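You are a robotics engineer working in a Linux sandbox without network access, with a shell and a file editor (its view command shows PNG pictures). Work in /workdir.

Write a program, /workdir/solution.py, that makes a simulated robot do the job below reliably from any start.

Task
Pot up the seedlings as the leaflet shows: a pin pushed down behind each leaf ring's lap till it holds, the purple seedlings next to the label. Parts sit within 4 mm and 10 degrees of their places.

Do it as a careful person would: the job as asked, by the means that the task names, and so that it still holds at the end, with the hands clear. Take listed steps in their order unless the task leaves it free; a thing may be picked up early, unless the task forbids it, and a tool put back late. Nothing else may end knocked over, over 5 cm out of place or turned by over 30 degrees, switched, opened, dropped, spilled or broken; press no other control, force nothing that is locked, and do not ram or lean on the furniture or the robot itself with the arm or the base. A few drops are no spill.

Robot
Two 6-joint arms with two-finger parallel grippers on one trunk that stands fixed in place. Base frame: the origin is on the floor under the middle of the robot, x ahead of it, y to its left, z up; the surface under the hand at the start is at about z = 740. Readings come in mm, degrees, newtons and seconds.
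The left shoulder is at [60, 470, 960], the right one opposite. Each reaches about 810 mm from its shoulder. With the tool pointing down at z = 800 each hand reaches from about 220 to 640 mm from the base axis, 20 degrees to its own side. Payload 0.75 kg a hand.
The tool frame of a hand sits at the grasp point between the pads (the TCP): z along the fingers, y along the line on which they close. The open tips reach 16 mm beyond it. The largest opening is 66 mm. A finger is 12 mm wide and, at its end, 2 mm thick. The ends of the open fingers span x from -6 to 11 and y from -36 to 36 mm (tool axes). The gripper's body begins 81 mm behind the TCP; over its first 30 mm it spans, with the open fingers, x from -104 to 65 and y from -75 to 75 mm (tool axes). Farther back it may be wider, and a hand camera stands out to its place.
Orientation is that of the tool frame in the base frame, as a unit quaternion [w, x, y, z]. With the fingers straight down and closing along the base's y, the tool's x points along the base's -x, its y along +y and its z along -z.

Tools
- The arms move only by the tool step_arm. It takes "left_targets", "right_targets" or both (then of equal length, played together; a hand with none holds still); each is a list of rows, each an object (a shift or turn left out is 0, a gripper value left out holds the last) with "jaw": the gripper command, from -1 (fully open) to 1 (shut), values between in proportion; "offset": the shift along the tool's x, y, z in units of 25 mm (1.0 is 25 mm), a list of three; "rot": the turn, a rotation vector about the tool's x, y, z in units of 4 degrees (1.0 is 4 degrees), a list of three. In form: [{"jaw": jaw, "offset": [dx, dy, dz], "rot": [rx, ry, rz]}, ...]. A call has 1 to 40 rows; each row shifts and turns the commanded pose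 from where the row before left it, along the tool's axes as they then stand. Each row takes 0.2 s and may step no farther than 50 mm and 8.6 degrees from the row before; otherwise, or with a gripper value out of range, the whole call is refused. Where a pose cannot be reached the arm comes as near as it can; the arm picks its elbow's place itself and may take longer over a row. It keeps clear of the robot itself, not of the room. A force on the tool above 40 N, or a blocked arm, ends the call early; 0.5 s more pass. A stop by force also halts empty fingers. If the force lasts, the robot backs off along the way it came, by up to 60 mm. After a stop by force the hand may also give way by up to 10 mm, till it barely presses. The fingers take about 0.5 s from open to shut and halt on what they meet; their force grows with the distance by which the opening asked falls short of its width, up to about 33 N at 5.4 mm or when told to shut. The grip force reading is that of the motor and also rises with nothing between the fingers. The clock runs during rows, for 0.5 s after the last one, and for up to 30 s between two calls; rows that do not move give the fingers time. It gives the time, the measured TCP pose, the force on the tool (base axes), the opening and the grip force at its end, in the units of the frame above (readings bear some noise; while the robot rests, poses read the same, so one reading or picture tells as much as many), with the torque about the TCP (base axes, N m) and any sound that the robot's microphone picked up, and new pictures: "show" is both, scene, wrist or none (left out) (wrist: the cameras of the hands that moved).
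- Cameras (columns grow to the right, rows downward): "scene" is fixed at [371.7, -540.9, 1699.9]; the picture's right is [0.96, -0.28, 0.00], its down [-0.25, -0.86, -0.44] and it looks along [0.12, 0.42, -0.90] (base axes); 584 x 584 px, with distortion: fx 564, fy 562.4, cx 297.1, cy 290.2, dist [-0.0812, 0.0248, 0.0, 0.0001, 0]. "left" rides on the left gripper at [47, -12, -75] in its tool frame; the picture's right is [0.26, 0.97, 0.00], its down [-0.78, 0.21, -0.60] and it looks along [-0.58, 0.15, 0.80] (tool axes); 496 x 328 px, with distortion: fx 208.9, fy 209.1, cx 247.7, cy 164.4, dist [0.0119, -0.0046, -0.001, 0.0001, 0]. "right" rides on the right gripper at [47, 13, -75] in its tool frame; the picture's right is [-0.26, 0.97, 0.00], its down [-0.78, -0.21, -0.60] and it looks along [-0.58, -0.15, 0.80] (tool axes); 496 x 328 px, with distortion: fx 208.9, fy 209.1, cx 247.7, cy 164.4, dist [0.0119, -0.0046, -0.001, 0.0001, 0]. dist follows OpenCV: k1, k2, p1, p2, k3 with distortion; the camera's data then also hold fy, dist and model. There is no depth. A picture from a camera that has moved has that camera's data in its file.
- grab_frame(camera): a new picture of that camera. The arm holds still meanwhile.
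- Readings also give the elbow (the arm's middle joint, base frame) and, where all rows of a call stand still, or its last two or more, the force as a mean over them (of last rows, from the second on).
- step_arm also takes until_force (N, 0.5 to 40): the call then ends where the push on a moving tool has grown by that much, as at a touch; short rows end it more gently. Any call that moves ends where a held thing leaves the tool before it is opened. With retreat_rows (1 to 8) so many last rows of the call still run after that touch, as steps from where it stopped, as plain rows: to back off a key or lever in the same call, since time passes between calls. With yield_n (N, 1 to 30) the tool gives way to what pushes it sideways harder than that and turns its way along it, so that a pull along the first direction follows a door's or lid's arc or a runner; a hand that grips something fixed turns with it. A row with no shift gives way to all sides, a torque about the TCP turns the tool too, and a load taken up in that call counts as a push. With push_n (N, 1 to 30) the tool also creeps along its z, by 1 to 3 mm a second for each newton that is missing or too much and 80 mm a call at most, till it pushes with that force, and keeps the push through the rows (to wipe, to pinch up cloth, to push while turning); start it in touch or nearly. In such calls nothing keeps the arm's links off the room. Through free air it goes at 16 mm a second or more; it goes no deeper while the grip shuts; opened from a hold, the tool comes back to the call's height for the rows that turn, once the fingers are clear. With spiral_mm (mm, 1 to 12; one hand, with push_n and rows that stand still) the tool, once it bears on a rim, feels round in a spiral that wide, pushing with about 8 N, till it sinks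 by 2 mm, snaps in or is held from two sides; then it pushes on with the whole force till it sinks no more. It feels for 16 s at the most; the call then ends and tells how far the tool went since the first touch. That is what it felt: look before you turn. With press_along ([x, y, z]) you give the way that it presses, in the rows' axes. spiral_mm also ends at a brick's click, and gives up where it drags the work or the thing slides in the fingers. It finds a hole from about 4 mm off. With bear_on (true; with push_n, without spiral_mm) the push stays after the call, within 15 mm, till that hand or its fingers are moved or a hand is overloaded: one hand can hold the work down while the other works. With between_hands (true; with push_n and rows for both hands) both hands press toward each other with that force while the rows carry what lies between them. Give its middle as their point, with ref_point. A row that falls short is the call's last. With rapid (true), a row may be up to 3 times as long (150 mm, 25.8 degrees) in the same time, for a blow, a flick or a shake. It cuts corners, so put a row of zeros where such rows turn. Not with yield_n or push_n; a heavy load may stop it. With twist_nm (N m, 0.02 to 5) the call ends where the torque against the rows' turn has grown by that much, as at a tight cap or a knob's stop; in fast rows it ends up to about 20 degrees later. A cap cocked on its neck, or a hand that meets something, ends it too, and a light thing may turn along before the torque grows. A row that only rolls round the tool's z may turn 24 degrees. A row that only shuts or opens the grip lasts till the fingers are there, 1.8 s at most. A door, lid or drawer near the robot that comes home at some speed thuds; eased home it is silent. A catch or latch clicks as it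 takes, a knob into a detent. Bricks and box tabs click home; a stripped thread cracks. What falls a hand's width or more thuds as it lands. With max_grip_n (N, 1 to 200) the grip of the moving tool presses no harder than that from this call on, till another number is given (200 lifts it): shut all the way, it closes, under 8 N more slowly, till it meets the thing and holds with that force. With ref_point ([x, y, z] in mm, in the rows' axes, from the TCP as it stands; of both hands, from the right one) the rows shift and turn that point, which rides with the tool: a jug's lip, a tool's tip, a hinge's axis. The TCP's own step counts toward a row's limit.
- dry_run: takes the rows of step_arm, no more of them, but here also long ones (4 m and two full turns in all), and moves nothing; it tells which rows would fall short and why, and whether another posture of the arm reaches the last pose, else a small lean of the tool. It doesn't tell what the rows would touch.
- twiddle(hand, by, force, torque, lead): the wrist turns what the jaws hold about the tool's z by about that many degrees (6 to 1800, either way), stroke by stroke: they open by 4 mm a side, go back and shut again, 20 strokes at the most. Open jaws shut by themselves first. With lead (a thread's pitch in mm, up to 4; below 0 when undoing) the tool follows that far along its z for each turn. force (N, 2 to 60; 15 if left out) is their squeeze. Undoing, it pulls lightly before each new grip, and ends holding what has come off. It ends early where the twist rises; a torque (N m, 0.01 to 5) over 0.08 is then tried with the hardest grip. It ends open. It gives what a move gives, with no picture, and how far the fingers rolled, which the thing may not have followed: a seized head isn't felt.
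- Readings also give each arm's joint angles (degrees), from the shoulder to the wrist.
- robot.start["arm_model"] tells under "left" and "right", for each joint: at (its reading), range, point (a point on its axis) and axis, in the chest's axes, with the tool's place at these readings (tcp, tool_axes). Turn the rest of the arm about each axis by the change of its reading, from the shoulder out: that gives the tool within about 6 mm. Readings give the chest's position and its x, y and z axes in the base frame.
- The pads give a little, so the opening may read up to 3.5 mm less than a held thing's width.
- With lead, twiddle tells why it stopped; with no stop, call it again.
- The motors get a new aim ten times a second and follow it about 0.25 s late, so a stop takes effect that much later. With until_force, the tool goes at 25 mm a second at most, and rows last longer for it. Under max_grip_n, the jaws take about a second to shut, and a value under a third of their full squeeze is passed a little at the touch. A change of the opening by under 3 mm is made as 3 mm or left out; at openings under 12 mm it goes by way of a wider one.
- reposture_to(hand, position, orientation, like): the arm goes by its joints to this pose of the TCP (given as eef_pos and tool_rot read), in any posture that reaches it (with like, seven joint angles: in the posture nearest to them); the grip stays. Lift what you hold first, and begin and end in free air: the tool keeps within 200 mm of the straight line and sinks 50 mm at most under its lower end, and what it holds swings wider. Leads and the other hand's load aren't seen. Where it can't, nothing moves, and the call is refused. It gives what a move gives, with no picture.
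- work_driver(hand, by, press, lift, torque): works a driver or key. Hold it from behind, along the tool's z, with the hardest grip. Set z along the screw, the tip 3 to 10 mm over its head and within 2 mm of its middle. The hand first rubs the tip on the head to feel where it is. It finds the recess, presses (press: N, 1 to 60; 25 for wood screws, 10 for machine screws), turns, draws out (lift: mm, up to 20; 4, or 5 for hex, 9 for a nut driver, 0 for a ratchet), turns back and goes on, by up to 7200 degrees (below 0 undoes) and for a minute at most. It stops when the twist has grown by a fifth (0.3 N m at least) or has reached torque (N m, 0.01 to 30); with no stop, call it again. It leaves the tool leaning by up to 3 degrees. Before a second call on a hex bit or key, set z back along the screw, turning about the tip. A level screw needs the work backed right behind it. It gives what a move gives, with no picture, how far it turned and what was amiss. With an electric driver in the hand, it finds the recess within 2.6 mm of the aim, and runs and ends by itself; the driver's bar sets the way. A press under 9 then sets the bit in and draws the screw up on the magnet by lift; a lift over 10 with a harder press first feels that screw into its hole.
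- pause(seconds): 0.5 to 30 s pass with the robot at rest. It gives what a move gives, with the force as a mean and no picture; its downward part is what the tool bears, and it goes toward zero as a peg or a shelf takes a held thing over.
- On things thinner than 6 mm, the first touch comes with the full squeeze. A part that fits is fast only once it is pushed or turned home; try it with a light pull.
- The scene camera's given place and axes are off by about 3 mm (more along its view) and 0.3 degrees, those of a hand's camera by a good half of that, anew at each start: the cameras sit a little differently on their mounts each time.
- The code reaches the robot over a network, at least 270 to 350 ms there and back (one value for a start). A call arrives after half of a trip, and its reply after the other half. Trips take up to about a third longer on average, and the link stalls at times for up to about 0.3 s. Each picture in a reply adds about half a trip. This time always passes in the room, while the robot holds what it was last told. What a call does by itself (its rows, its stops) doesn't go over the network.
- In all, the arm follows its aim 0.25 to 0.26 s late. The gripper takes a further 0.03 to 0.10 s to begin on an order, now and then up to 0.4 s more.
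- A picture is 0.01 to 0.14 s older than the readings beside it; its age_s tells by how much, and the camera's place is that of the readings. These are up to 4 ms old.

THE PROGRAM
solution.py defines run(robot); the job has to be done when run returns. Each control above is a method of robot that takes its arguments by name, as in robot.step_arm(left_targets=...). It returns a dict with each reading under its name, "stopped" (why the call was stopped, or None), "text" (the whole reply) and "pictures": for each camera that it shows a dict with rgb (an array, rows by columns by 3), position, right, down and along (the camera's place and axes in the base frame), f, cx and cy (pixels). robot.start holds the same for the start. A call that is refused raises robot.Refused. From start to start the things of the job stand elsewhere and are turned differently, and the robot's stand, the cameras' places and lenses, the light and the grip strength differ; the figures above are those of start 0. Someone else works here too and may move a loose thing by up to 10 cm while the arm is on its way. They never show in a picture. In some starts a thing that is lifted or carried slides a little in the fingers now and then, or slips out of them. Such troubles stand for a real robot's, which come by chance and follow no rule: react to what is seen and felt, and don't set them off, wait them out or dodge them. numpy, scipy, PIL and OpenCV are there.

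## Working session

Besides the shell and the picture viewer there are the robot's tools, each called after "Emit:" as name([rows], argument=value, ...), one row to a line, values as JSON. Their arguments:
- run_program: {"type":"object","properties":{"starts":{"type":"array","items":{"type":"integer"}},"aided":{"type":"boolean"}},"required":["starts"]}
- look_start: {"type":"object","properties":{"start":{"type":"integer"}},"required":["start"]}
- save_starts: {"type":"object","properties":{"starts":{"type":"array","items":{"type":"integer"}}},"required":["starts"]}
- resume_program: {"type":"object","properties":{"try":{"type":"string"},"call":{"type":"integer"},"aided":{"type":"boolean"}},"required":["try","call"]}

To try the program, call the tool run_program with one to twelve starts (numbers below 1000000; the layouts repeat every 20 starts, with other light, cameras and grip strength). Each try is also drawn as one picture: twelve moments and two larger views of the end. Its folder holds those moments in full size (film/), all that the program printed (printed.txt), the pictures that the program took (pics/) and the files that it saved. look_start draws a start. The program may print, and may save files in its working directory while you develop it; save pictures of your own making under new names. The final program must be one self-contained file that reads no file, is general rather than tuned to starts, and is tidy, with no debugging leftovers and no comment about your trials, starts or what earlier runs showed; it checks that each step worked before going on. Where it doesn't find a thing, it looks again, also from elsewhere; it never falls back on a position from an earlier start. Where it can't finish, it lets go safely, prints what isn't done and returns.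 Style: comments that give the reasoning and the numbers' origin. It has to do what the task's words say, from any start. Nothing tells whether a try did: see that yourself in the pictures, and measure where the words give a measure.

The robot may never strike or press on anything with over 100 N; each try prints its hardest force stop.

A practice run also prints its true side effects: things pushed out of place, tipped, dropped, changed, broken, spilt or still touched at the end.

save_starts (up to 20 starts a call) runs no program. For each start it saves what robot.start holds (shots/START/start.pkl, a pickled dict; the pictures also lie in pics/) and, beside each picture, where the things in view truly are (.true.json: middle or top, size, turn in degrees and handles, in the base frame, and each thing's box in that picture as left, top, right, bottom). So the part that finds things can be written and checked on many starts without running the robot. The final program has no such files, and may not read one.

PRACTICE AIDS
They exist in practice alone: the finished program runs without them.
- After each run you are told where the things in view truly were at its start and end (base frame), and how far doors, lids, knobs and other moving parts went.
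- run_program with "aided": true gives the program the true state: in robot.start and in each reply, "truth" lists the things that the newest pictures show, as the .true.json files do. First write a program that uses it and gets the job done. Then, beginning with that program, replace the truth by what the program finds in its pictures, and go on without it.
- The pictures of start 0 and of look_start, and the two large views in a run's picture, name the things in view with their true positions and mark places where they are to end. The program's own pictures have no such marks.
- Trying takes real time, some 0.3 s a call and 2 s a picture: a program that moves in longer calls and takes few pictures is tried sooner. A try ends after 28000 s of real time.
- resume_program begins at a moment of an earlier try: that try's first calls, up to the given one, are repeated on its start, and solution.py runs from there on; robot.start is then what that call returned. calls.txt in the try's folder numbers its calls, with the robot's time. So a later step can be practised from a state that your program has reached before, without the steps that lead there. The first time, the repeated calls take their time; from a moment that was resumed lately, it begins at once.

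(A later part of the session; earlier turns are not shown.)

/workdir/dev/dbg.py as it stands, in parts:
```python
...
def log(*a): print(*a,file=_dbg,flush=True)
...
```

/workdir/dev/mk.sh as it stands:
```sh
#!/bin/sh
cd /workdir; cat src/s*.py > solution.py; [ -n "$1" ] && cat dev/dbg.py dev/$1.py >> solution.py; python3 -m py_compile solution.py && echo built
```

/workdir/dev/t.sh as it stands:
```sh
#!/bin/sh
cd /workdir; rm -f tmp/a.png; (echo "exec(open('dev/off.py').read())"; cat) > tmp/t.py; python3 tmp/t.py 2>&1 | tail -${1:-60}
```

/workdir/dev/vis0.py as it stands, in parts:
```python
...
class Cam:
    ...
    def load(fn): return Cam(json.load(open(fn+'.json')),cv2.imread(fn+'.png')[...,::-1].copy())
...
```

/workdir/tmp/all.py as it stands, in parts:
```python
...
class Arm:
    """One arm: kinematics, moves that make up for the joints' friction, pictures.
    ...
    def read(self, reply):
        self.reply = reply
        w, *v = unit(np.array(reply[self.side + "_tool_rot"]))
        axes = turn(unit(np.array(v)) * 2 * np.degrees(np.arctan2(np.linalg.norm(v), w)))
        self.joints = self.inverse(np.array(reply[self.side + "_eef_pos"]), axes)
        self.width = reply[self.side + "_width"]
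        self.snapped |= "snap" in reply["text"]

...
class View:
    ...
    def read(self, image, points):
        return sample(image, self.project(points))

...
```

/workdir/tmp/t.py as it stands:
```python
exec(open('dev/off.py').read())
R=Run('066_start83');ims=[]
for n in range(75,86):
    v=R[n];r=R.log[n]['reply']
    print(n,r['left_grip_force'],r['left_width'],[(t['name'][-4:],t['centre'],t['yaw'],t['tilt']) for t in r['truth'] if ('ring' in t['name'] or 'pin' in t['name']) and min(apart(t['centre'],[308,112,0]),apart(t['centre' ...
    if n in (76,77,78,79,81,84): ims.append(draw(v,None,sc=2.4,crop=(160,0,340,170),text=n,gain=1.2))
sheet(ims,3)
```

View /workdir/tmp/a.png

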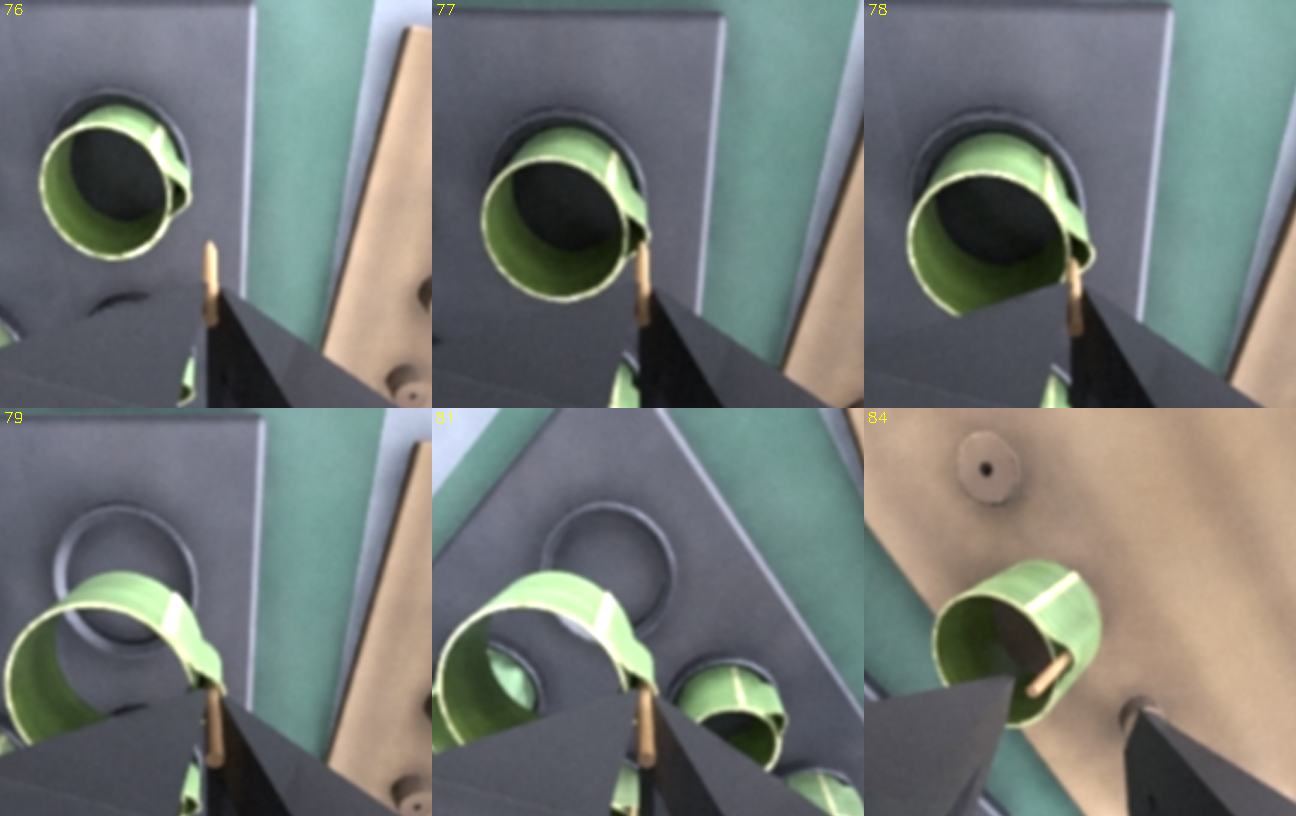

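```bash
cd /workdir && dev/t.sh 40 <<'E'
for d in sorted(glob.glob('runs/066_*')):
    L=pickle.load(open(d+'/log.pkl','rb'))['log']
    print(d[5:],*['%.1f/%.0f'%(e['reply']['left_width'],e['reply']['left_grip_force']) for e in L if 'carry/seat_pin' in e['tag']])
L=pickle.load(open('runs/066_start83/log.pkl','rb'))['log'];print(L[76]['reply']['text'][-330:])
E
cat > dev/e25.py <<'E'
def run(robot):
    r=robot.start
    a=Arm(type('R',(),{'start':pickle.load(open('/workdir/shots/3/start.pkl','rb'))}),'left');a.robot=robot;a.read(r)
    def step(ws,**k):
        t=a.reply['time'];a.read(robot.step_arm(left_targets=[{'jaw':1-2*w/66} for w in ws],**k))
        return '%.1f/%.0f/%.1fs'%(a.width,a.reply['left_grip_force'],a.reply['time']-t)
    def where(): return [(t['centre'],t['tilt']) for t in a.reply['truth'] if ('pin' in t['name'] and t['centre'][1]>170) or ('board' in t['name'] and t['centre'][1]>0)]
    for name,seq in [('4,200',[([0]*7,4),([0]*4,200),([0]*4,200)]),('4,60',[([0]*7,4),([0]*4,60)]),('4,25',[([0]*7,4),([0]*4,25)]),('4,15,200',[([0]*7,4),([0]*4,15),([0]*4,200)]),('4,reshut',[([0]*7,4),([1,0,0,0],200)]),('ramp',[([16,12,8,8,4.5,4.5,0,0,0],200)]),('28',[([0]*7,28)]),('fast',[([0]*7,200)])]:
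        for i in range(4):
            log(name,[step(w,max_grip_n=f) for w,f in seq],where());step([24]*3,max_grip_n=200)
E
dev/mk.sh e25
```

```text
066_start74 1.4/33 1.8/14 1.4/33 1.8/14 1.6/21 1.4/33
066_start75 1.5/19 1.4/33 1.4/33 1.1/33 1.5/13 1.3/21
066_start76 1.8/15 1.5/22 1.0/32 1.5/13 1.5/32 1.8/14
066_start77 1.4/33 1.7/14 1.7/21 1.1/33 1.4/14 1.4/20
066_start78 1.4/20 1.1/33 2.2/6 1.4/32 1.4/14 1.4/20
066_start79 1.1/26 2.0/11 1.7/12 1.4/27 2.0/11 1.4/16
066_start80 1.9/16 1.5/33 1.9/14 1.5/21 1.5/14 1.5/21
066_start81 1.8/13 1.4/27 1.6/28 1.6/10 1.6/17 1.6/27
066_start82 2.3/4 1.7/15 1.4/33 1.7/14 1.6/21 1.8/12
066_start83 1.8/13 1.4/30 1.8/13 2.2/6 2.2/6
rque: [-0.01, -0.05, -0.05]
right_width: 66.0
right_grip_force: 0.1
right_joint angles: [-0.7, -19.8, 0.0, 126.6, -4.1, 70.5, -1.1]
right_elbow: [15.2, -469.0, 1262.0]
left joints allow a turn about the tool's z of: [210.0, -130.0]
chest position: [0.0, -0.1, 960.1]
chest axes: [[1.0, 0.0, 0.0], [0.0, 1.0, 0.0], [0.0, 0.0, 1.0]]
built
```

Emit:
resume_program(try="062_start63", call=284, aided=true)

```text
start 63: the program ran to its end; ended at 902 s after 92 calls; force stops 0; side effects: none; picture: runs/067_start63/film.png
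truly, at the start (base frame, mm): black potting tray middle [438.0, 24.0, 757.0], turned -89.0 degrees; rolled leaf ring middle [322.0, 385.0, 765.0], turned -80.0 degrees; green plug seedling middle [345.0, -215.0, 789.0], turned -90.0 degrees; rolled leaf ring middle [316.0, 309.0, 765.0], turned -135.0 degrees; green plug seedling middle [460.0, -295.0, 789.0], turned -90.0 degrees; rolled leaf ring middle [406.0, 376.0, 765.0], turned -35.0 degrees; green plug seedling middle [345.0, -375.0, 789.0], turned -90.0 degrees; rolled leaf ring middle [398.0, 300.0, 765.0], turned -90.0 degrees; purple plug seedling middle [460.0, -215.0, 789.0], turned -90.0 degrees; purple plug seedling middle [351.0, -280.0, 789.0], turned 151.0 degrees; rolled leaf ring middle [481.0, 291.0, 765.0], turned -60.0 degrees; purple plug seedling middle [460.0, -375.0, 789.0], turned -90.0 degrees; yellow row label middle [551.0, -275.0, 789.0], turned -90.0 degrees; palm rib pin middle [311.0, 230.0, 768.0], turned 175.0 degrees; palm rib pin middle [355.0, 226.0, 768.0], turned 175.0 degrees; palm rib pin middle [399.0, 223.0, 768.0], turned 175.0 degrees
truly, at the end (base frame, mm): black potting tray middle [378.0, 59.0, 757.0], turned -179.0 degrees; rolled leaf ring middle [448.0, 109.0, 771.0], turned 180.0 degrees; green plug seedling middle [345.0, -215.0, 789.0], turned -90.0 degrees; rolled leaf ring middle [377.0, 106.0, 771.0], turned 179.0 degrees; rolled leaf ring middle [379.0, 36.0, 771.0], turned 178.0 degrees; green plug seedling middle [345.0, -375.0, 789.0], turned -90.0 degrees; rolled leaf ring middle [309.0, 36.0, 771.0], turned 180.0 degrees; purple plug seedling middle [460.0, -215.0, 789.0], turned -90.0 degrees; rolled leaf ring middle [308.0, 107.0, 771.0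], turned -179.0 degrees; purple plug seedling middle [351.0, -280.0, 789.0], turned 151.0 degrees; rolled leaf ring middle [447.0, 37.0, 771.0], turned 175.0 degrees; purple plug seedling middle [460.0, -375.0, 789.0], turned -90.0 degrees; yellow row label middle [551.0, -275.0, 789.0], turned -90.0 degrees; palm rib pin middle [309.0, 54.0, 786.0], turned -135.0 degrees; palm rib pin middle [379.0, 54.0, 787.0], turned -140.0 degrees; palm rib pin middle [449.0, 55.0, 786.0], turned -143.0 degrees
```

```bash
cd /workdir && sed 's/\.0\([],]\)/\1/g' runs/067_start63/dbg.txt | tr -d "'" | cut -c1-130
```

```text
4,200 [1.7/11/3.4s, 1.7/11/1.6s, 1.7/11/1.6s] []
4,200 [1.7/18/3.4s, 1.7/17/1.7s, 1.7/17/1.6s] []
4,200 [2.2/4/3.4s, 1.4/28/1.6s, 1.4/28/1.6s] []
4,200 [2.0/11/3.6s, 2.0/11/1.6s, 2.0/11/1.6s] []
4,60 [1.7/17/3.4s, 1.7/17/1.6s] []
4,60 [2.2/5/3.2s, 1.4/28/1.6s] []
4,60 [2.2/5/3.6s, 1.4/28/1.6s] []
4,60 [2.0/11/3.4s, 2.0/11/1.6s] []
4,25 [1.7/17/3.4s, 1.4/28/1.6s] []
4,25 [2.2/5/3.2s, 1.4/28/1.6s] []
4,25 [2.0/11/3.4s, 1.4/28/1.6s] []
4,25 [2.0/11/3.4s, 1.4/28/1.6s] []
4,15,200 [2.0/11/3.4s, 1.7/15/1.6s, 1.4/28/1.6s] []
4,15,200 [2.2/5/3.2s, 1.8/13/1.6s, 1.4/28/1.6s] []
4,15,200 [2.0/11/3.4s, 1.7/15/1.6s, 1.6/28/1.6s] []
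4,15,200 [2.0/10/3.4s, 1.8/14/1.6s, 1.4/28/1.7s] []
4,reshut [2.2/5/3.6s, 1.4/28/1.8s] []
4,reshut [2.0/11/3.4s, 2.0/11/11.2s] []
4,reshut [1.7/17/3.4s, 1.7/17/1.6s] []
4,reshut [2.2/4/3.4s, 1.4/28/1.9s] []
ramp [1.4/28/2.6s] []
ramp [1.6/28/3.4s] []
ramp [1.6/28/3.2s] []
ramp [1.6/28/3.4s] []
28 [1.4/28/2.4s] []
28 [1.6/28/2.4s] []
28 [1.4/28/2.4s] []
28 [1.4/28/2.4s] []
fast [1.4/28/2.4s] []
fast [1.4/28/2.4s] []
fast [1.4/28/2.4s] []
fast [1.4/28/2.4s] []
```

```bash
cd /workdir; ls; cat dev/mk.sh; wc -l src/*; cat src/s9*.py
```

```text
__pycache__
dev
pics
runs
shots
solution.py
src
start0
tmp
#!/bin/sh
cd /workdir; cat src/s*.py > solution.py; [ -n "$1" ] && cat dev/dbg.py dev/$1.py >> solution.py; python3 -m py_compile solution.py && echo built
   162 src/s1_base.py
   335 src/s2_arm.py
   262 src/s3_view.py
   162 src/s4_tray.py
   143 src/s5_ring.py
    67 src/s6_pin.py
   145 src/s7_plant.py
   238 src/s8_job.py
   414 src/s9_steps.py
  1928 total
    # -- finding, taking and carrying parts --

    def note(self, parts):
        """Remember parts that a picture shows outside their seats."""
        for part in parts:
            if all(apart(part.place, self.on_tray(other).place) > 25 for other in self.seated.values() if other.is_like(part)):
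                self.forget(part.place)
                self.loose.append(part)

    def forget(self, place):
        self.loose = [part for part in self.loose if apart(part.place, place) > 20]

    def search(self, view, wanted, centre, half):
        """Note the parts of one kind round a place, on the boards or on the mat."""
        found = wanted.search(view, centre, half)
        self.note(part.put(at(part.place, TABLE + part.HEIGHT), part.axes) if self.mat.room(part.place[None])[0] > 0
                  and not self.over_tray(part.place) else part for part in found)

    def find(self, arm, wanted):
        """A loose part like the wanted one. The table is looked over from its board or from where one was lost."""
        side = np.sign(arm.shoulder[1])
        board = self.mat.middle + [-30, 310 * side, 0]  # a board lies on each side of the mat
        first = board if arm.lost_at is None else arm.lost_at
        # Outward the hand stays over the board: its camera sees the table's end from there, and a wall may follow.
        spots = [first] + [board + [x, y * side, 0] for x in (-100, 40) for y in range(40, -400, -100)]
        for spot in sorted(spots, key=lambda spot: min(apart(spot, board), apart(spot, first))):
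            parts = [part for part in self.loose if part.is_like(wanted)]
            if parts and spot is not arm.lost_at:
                return min(parts, key=lambda part: apart(part.place, first))
            spot = at(spot, BOARD + wanted.HEIGHT)
            if apart(spot, arm.shoulder) < 720:
                self.search(look_at(arm, spot, 0, 5, 935), wanted, spot, 170)
        raise Trouble(f"no {wanted.NAME} is seen")

    def see_board(self, arm):
        """Find the pins' board. The hand faces the mat, so that the row of pins runs across the picture."""
        for dx, dy in sorted(itertools.product((0, -70, 70), (0, -50, 50, 100)), key=np.linalg.norm):
            spot = self.mat.middle + [dx - 30, dy + 215, 0]
            fit = search_board(look_at(arm, spot, -85 - arm.facing(spot), 10, 960), spot)
            if fit:
                return fit.values
        raise Trouble("the pins' board is not seen")

    def take_pin(self, arm, goal):
        """Pins are too thin to be told from afar, so the hand goes from holder to holder."""
        for _ in HOLDERS:
            if self.board_pose is None:
                self.board_pose = self.see_board(arm)
            holder = placed(HOLDERS[self.holder % len(HOLDERS)], self.board_pose)
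            try:
                self.take(arm, Pin(at(holder, self.board + Pin.HEIGHT), np.eye(3)), goal)
                break
            except Trouble:
                self.board_pose, self.holder = None, self.holder + 1  # perhaps the board has been moved
        else:
            raise Trouble("no pin is found")
        arm.jaws(0)  # to be pushed home, it needs the hardest grip
        arm.move(arm.grip.place + 35 * UP, step=8, free=False)
        if arm.place[2] < arm.grip.place[2] + 26 and arm.width > SHUT:  # the board's weight makes the arm sag by 13 mm
            arm.move(arm.grip.place, step=8, free=False)
            self.let_go(arm, goal)
            raise Trouble("the pin sticks in its holder")

    def take(self, arm, part, *goals):
        """Grip a part so that the arm can take it to the goals."""
        arm.opening, arm.lost_at = part.OPENING, part.place
        for _ in range(5):
            part = part.upright(arm.facing(part.place) - 185 - part.yaw if isinstance(part, Pin) else 0)
            held = plan_grip(arm, part, *goals)
            if not held:
                raise Trouble(f"the {part.NAME} is out of the {arm.side} arm's reach")
            view = arm.travel(*part.raised(part.LOOK).hand_pose(held), CLEAR, look=True)
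            seen = part.locate(view)
            if not seen:
                self.forget(arm.lost_at)
                if not isinstance(part, Pin):
                    self.search(view, part, part.place, 130)
                raise Trouble(f"the {part.NAME} is no longer where it was")
            shift, twist, _ = seen.off(part)
            part = seen.upright(0 if seen.sure else 60)  # a lap that isn't seen may be behind a finger
            if seen.sure and shift < 5 and twist < 8:
                break
        else:
            raise Trouble(f"the {part.NAME} is not seen clearly")
        place, axes = part.hand_pose(held)
        arm.move(place + (part.LOOK - 20) * UP, axes)
        arm.bring(held.place, part.place, axes, 1.2)
        arm.jaws(*part.GRIP, rows=7)
        if arm.width < SHUT:
            self.let_go(arm, part)
            raise Trouble(f"the fingers have missed the {part.NAME}")
        arm.held, arm.source, arm.grip = part.within(arm.tool), part, arm.tool
        self.forget(arm.lost_at)

    def carry(self, arm, goal, height):
        """Take the held part to a pose, and see how it now lies in the hand. Returns the picture."""
        if arm.slack(*goal.hand_pose(arm.held)) < -5:
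            self.put_back(arm)
            raise Trouble(f"the {goal.NAME} can't be taken to its place as it is held")
        view = arm.travel(*goal.hand_pose(arm.held), height, look=True)
        for shift in 0 * UP, 25 * UP, 12 * arm.axes[:, 1]:  # against another background it may show better
            view = arm.move(arm.place + shift, look=True) if shift.any() else view
            part = arm.width > SHUT and arm.held.carried(view.tool).locate(view, gripped=True)
            if part:
                arm.held, arm.lost_at = part.within(view.tool), part.place
                break
        else:
            # The opening tells whether a part is still there, but for a ring, which is not gripped tight.
            if arm.width < SHUT or isinstance(goal, Ring):
                arm.held = None
                raise Trouble(f"the {goal.NAME} is no longer in the hand")
            if not isinstance(goal, Seedling):  # its ring forgives a few millimetres
                raise Trouble(f"the {goal.NAME} is not seen clearly in the hand")
        arm.held.carried(view.tool).hide(view)
        return view

    def hover(self, arm, seat):
        """Carry the held part close above its seat, until both it and the tray are seen to stay put. Returns the picture."""
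        (high, low), height = arm.held.HOVERS, arm.held.CARRY
        above, from_afar = high, np.inf
        for _ in range(8):
            view = self.carry(arm, self.on_tray(seat).raised(above), height)
            moved = self.track_tray(view)
            if moved is None and from_afar > 3:  # too little of it shows from here
                from_afar, moved = self.see_tray(arm), np.inf
            if above == low and (moved or 0) < 3 and not arm.astray:
                return view
            above, height = (high, arm.held.CARRY) if (moved or 0) > 10 or arm.astray else (low, 0)
        raise Trouble("the tray does not stay put")

    def lower(self, arm, goal, entry, end, within=0.7):
        """Line the held part's foot up over its goal at one height, and lower it to another."""
        foot, axes = arm.held.foot, goal.hand_pose(arm.held)[1]
        arm.bring(foot, at(goal.foot, entry), axes, within, step=4.0)
        arm.move(arm.place - (arm.point(foot)[2] - end) * UP, step=3.0, free=False)

    def let_go(self, arm, part):
        """Open the hand and lift it clear. Returns the picture from above."""
        arm.held = arm.lost_at = None
        if isinstance(part, Ring):  # freed all at once, the squashed leaf would jump aside
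            arm.jaws(2 * Ring.RADIUS + 0.5, Ring.GRIP[1], rows=3)
        arm.jaws(part.OPENING, rows=3)
        view = arm.move(arm.place + (part.LOOK + 5) * UP, look=True)
        arm.opening = OPEN
        return view

    def put_back(self, arm):
        """Set the held part down where it came from."""
        part = arm.source
        if arm.slack(*part.hand_pose(arm.held)) < -5:  # it has swung too far in the fingers to be set upright there
            part = part.put(part.place, arm.grip.axes @ arm.held.axes)
        arm.travel(*part.raised(30).hand_pose(arm.held), part.CARRY)
        self.lower(arm, part, part.foot[2] + 26, part.foot[2] + 1)
        self.let_go(arm, part)
        self.note([part])

    def examine(self, arm, seat, socket, view=None, leeway=1.0):
        """The part that is seen at a seat, or None. It counts as seated within the task's limits, and else as loose."""
        part = None
        self.seated.pop((seat.NAME, socket), None)
        for twist in 0, -30, 30:
            if twist or not view:
                view = look_at(arm, self.on_tray(seat).place, twist, 5, seat.place[2] + 90)
                self.track_tray(view, seat)
            goal = self.on_tray(seat)
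            part = goal.locate(view) or part
            shift, twist, tilt = part.off(goal) if part else (np.inf, 0, 0)
            if max(shift / 4, twist / MOST_TWIST, tilt / 6) < leeway and part.sure:
                self.seated[seat.NAME, socket], arm.lost_at = self.in_tray(part), None
                self.forget(part.place)
                return part
        if part:
            arm.lost_at = part.place
            self.note([part])
        return part

    def check(self, arm, seat, socket, view=None, leeway=1.0):
        part = self.examine(arm, seat, socket, view, leeway)
        if not part:  # it may lie across its seat, so no other part can go there
            raise Stuck(f"the {seat.NAME} is not seen in its place")
        if (seat.NAME, socket) not in self.seated:
            shift, *angles = part.off(self.on_tray(seat))
            raise Trouble(f"the {seat.NAME} sits {shift:.1f} mm and {max(angles):.0f} degrees off")

    def dropped_in(self, arm, seat, socket):
        """Whether a part that has left the hand too early has landed in its seat, where no second one must go."""
        if self.failures[seat.NAME, socket] and not arm.held:
            self.examine(arm, seat, socket)
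        return (seat.NAME, socket) in self.seated

    # -- steps 2 to 6. Each may be begun anew, also with its part in the hand. --

    def seat_ring(self, socket):
        arm, seat = self.left, ring_seat(socket)
        if self.dropped_in(arm, seat, socket):
            return
        if not arm.held:
            self.take(arm, self.find(arm, seat), self.on_tray(seat))
            if self.mat.room(arm.source.place[None])[0] == 0:
                # The arm's readings are a little off that far from the tray, and a pin's height can't be seen.
                self.board += (arm.source.foot[2] - self.board) / 2
        ring = arm.held.carried(arm.tool)
        if ring.off(self.on_tray(seat))[0] < 4:  # it stands in its collar, and only has to be turned
            arm.move(*ring.upright(wrap(self.tray[2] - ring.yaw)).hand_pose(arm.held), step=3.0, free=False)
        else:
            self.hover(arm, seat)
            goal, foot = self.on_tray(seat), arm.held.foot
            # Squashed, it is as long as the collar is wide, and has least room opposite its lap.
            # Let go, it is round again and drops the rest of the way.
            aim = goal.point([0, -0.8, 0])
            arm.bring(foot, at(aim, COLLAR + 3), goal.hand_pose(arm.held)[1], step=4.0)
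            arm.trim(foot, at(aim, COLLAR - 4), 1.2)
            # Caught on the collar's edge, it tips in the light grip, and then leans the way it has to go.
            ring = arm.held.carried(arm.tool).locate(arm.look(), gripped=True)
            if ring and ring.tilt > 5:
                arm.trim(foot, arm.point(foot) + 2.5 * unit(at(ring.axes[:, 2], 0)))
        self.check(arm, seat, socket, self.let_go(arm, seat))

    def see_ring(self, view, ring, tilt=1.0):
        """The ring under the pin, or None. The pin hides the lap, so the ring's turn is taken as it was."""
        view.arm.held.carried(view.tool).hide(view)
        seen = ring.fit(view, (3, 3, 2, tilt, tilt), lap_known=True)
        return seen and seen.put(seen.place, about_z(ring.yaw - seen.yaw) @ seen.axes)

    def seat_pin(self, socket):
        arm, (high, low) = self.left, Pin.HOVERS
        seat = Pin(Ring.POCKET + (Pin.HEIGHT - Pin.DEPTH) * UP, np.eye(3))  # in the ring's frame
        ring = self.on_tray(self.seated["ring", socket])
        fresh = not arm.held
        if fresh:
            self.take_pin(arm, seat.carried(ring))
        # First the pin is held beside the lap, where neither hides the other.
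        view = self.carry(arm, seat.moved([0, -7, high, 0, 0, 0]).carried(ring).upright(), Pin.CARRY)
        if fresh:  # now it is known where its point stood, in case it has to be put back
            arm.source = arm.held.carried(arm.grip)
        ring = ring.fit(view, (3, 3, 2, 1, 1), lap_known=True)
        if not ring or not ring.sure:
            self.see_tray(arm)
            self.check(arm, ring_seat(socket), socket)
            raise Trouble("the ring's lap is not seen")
        pin, tip = seat.carried(ring).upright(), arm.held.foot
        ring = self.see_ring(arm.move(*pin.raised(low).hand_pose(arm.held), step=8, look=True), ring) or ring
        # Pushed onto the leaf's edge, the pin would throw the ring over. So it is first eased in and looked at.
        # Once it is in, it may tilt the ring a little, but must not be drawn back: the ring would come along.
        arm.ease(tip, ring.point(Ring.POCKET), 4)
        seen = self.see_ring(arm.look(), ring, 4.0)
        point = seen and seen.local(arm.point(tip))
        if not seen or point[2] > -2 or abs(np.hypot(*point[:2]) + Ring.POCKET[1]) > 3.5:
            raise Trouble("the pin has missed the gap behind the lap")
        # The loose ring turns with the pin, which is therefore pushed down where the lap ought to be.
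        # The push ends about 1 mm farther out than it is aimed, which is 2.5 degrees of the ring.
        home = ring.upright(self.tray[2] + 2.5 - ring.yaw).point(Ring.POCKET) - (Pin.DEPTH + 4.5) * UP
        arm.press(tip, home, 26)
        if not arm.snapped:
            raise Trouble("the pin does not snap in")
        arm.trim(tip, home, 0.8, np.inf, 2)
        self.seated["pin", socket], self.holder = seat.carried(ring_seat(socket)), self.holder + 1
        self.check(arm, ring_seat(socket), socket, self.let_go(arm, seat))

    def relay_place(self, seedling, seat):
        """A free place on the mat where the right hand can leave a seedling for the left one, both most upright."""
        spots = self.mat.places(21)  # the plug's foot needs 14 mm, the open hand 70 from whatever is tall
        spots = spots[~self.over_tray(spots, 23) & (spots[:, 0] > 250)]  # nearer, the arm would meet the trunk
        others = [part.place for part in self.loose if apart(part.place, seedling.place) > 20]
        for other in *placed(np.r_[SOCKETS, [SLOT]], self.tray), *others:
            spots = spots[np.linalg.norm((spots - other)[:, :2], axis=1) > 75]
        far = np.maximum(*(np.linalg.norm((spots - arm.shoulder)[:, :2], axis=1) for arm in (self.left, self.right)))
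        for lean, yaw in itertools.product(range(0, 31, 4), range(0, 360, 20) if len(spots) else ()):
            place = seedling.put(at(spots[far.argmin()], TABLE + seedling.HEIGHT), about_z(self.tray[2] + yaw))
            if any(holds(self.left, (place, self.on_tray(seat)), lean)) and any(holds(self.right, (place, seedling), lean)):
                return place
        raise Trouble("there is no room on the mat to pass the seedling on")

    def relay(self, seat):
        """The seedlings are out of the left arm's reach, and the rings out of the right one's."""
        arm = self.right
        park(self.left)
        seedling = arm.source if arm.held else self.find(arm, seat)
        place = self.relay_place(seedling.upright(), seat)
        if not arm.held:
            self.take(arm, seedling, place)
        self.carry(arm, place.raised(30), Seedling.CARRY)
        self.lower(arm, place, TABLE + 6, TABLE, 2.0)
        seedling = place.locate(self.let_go(arm, place))
        park(arm)
        if not seedling:
            arm.lost_at = place.place
            raise Trouble("the seedling is not seen where it was set down")
        self.note([seedling])
        return seedling

    def seat_seedling(self, socket):
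        arm, seat = self.left, seedling_seat(socket)
        if self.dropped_in(arm, seat, socket):
            return
        if not arm.held:
            # From farther than 615 mm the hand would have to lean by over 15 degrees, and would meet the ring less exactly.
            near = [part for part in self.loose if part.is_like(seat) and apart(part.place, arm.shoulder) < 615
                    and plan_grip(arm, part.upright(), self.on_tray(seat))]
            self.take(arm, near[-1] if near else self.relay(seat), self.on_tray(seat))
        self.hover(arm, seat)
        # Opening inside the ring, a finger would hook it. So the fingers stay 3 mm above it, and the plug drops the rest.
        goal, foot, rim = self.on_tray(seat), arm.held.foot, SEAT + Ring.HEIGHT
        end = rim + 3 + max((foot - TIP_CORNERS) @ goal.hand_pose(arm.held)[1][2])
        self.lower(arm, goal, rim + 3, end)
        arm.trim(foot, at(goal.place, end), 0.8, 1.5, 4)
        for _ in range(5):
            if arm.point(foot)[2] < end - 1.5:  # the last step has overshot
                arm.nudge(at(goal.place, end) - arm.point(foot), foot)
        view = self.let_go(arm, seat)
        self.check(arm, seat, socket, view)
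        self.turn_ring_back(arm, socket, view)

    def turn_ring_back(self, arm, socket, view):
        """A plug that drops in may turn its ring. That is undone only by half, as the plug may turn along."""
        view.hide(self.on_tray(self.seated["seedling", socket]).hulls()[1], 1)
        ring = self.on_tray(ring_seat(socket)).fit(view, (2, 2, 2, 0.5, 0.5), lap_known=True)
        twist = wrap(self.tray[2] - ring.yaw) if ring and ring.sure else 0
        if abs(twist) > MOST_TWIST:
            arm.opening = Ring.OPENING
            arm.move(ring.place + 20 * UP - arm.axes @ Ring.IN_HAND)
            arm.bring(Ring.IN_HAND, ring.place, arm.axes)
            arm.jaws(*Ring.GRIP, rows=7)
            turned = ring.put(ring.place, about_z(twist / 2) @ ring.axes)
            arm.move(*turned.hand_pose(ring.within(arm.tool)), step=3.0, free=False)
            self.let_go(arm, ring)
            self.check(arm, seedling_seat(socket), socket)

    def seat_label(self, socket):
        arm = self.right
        seat = self.in_tray(self.on_tray(Label(SLOT + 62 * UP, np.eye(3))).seen_from(arm.shoulder))
        if self.dropped_in(arm, seat, socket):
            return
        if not arm.held:
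            park(self.left)
            self.see_tray(arm)
            self.take(arm, self.find(arm, seat).seen_from(arm.shoulder), self.on_tray(seat))
        # Past the label the tray shows well enough to tell whether it has been moved, but not to place it better.
        tray, view = self.tray, self.carry(arm, self.on_tray(seat).raised(60), Label.CARRY)
        if (self.track_tray(view) or 0) > 10:
            raise Trouble("the tray has been moved")
        self.tray = tray
        # The slot's funnel forgives 2 mm, so the slot itself is measured, with the label's point drawn back beside it.
        mouth = seat.raised(SLOT[2] - seat.foot[2])
        place, axes = self.on_tray(mouth).hand_pose(arm.held)
        closer = fit_slot(arm.move(place + axes @ [14, 26, -28], axes, 8, look=True), self.tray)
        self.tray = self.tray if closer is None else closer
        goal, tip = self.on_tray(seat), arm.held.foot
        arm.move(*self.on_tray(mouth).raised(6).hand_pose(arm.held), step=4.0)
        # It goes in without force, and from 4 N on it would slide out of the fingers.
        arm.ease(tip, at(goal.foot, SLOT[2]), 7)
        if arm.point(tip)[2] < SLOT[2] - 4:
            arm.press(tip, goal.foot, 2)
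        # On the slot's edge it may have slid or swung in the fingers, and would fall over when let go.
        label = arm.held.carried(arm.tool)
        label = label.locate(arm.look()) or label
        arm.held, (shift, _, tilt) = label.within(arm.tool), label.off(goal)
        if shift > 7 or tilt > 8:
            raise Trouble("the label has met the slot's edge")
        self.check(arm, seat, socket, self.let_go(arm, seat))

    def inspect(self, _):
        """A last look at the seedlings, which the hand may have brushed when it came with the next part."""
        park(self.right)
        self.see_tray(self.left)
        for socket in range(6):
            self.check(self.left, seedling_seat(socket), socket, leeway=1.4)
        self.inspected = True

    def undone(self):
        """What is still to do, in the leaflet's order."""
        parts = [(name, socket) for name, count in (("ring", 6), ("pin", 6), ("seedling", 6), ("label", 1))
                 for socket in range(count) if (name, socket) not in self.seated]
        return [("tray", 0)] * (not self.tray_within(2)) + parts + [("last look", 0)] * (not self.inspected)

    def work(self):
        """Do the first step that isn't done, until none is left or one has failed six times."""
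        steps = {"tray": self.seat_tray, "ring": self.seat_ring, "pin": self.seat_pin, "seedling": self.seat_seedling,
                 "label": self.seat_label, "last look": self.inspect}
        while self.undone():
            name, socket = self.undone()[0]
            try:
                for arm in self.left, self.right:
                    if arm.held and arm.held.NAME != name:
                        self.put_back(arm)
                steps[name](socket)
            except Trouble as trouble:
                print(f"{name} {socket + 1}: {trouble}")
                self.failures[name, socket] += 1
                if self.failures[name, socket] > 5 or isinstance(trouble, Stuck):
                    raise

    def leave(self, arm):
        """Set down what the hand still holds, and take the hand away."""
        if arm.held:
            self.put_back(arm)
        park(arm)


def run(robot):
    job = Job(robot)
    try:
        for arm in job.left, job.right:
            arm.reposture(arm.shoulder + [250, 0, 10], DOWN)
        job.work()
    except (Trouble, robot.Refused) as trouble:
        print(f"Giving up: {trouble}")
    for arm in job.left, job.right:
        try:
            job.leave(arm)
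        except (Trouble, robot.Refused) as trouble:
            print(f"The {arm.side} hand is not clear: {trouble}")
    undone = ", ".join(f"{name} {socket + 1}" for name, socket in job.undone())
    print(f"Not done: {undone}" if undone else "All six seedlings are potted up, and the label is in.")
```

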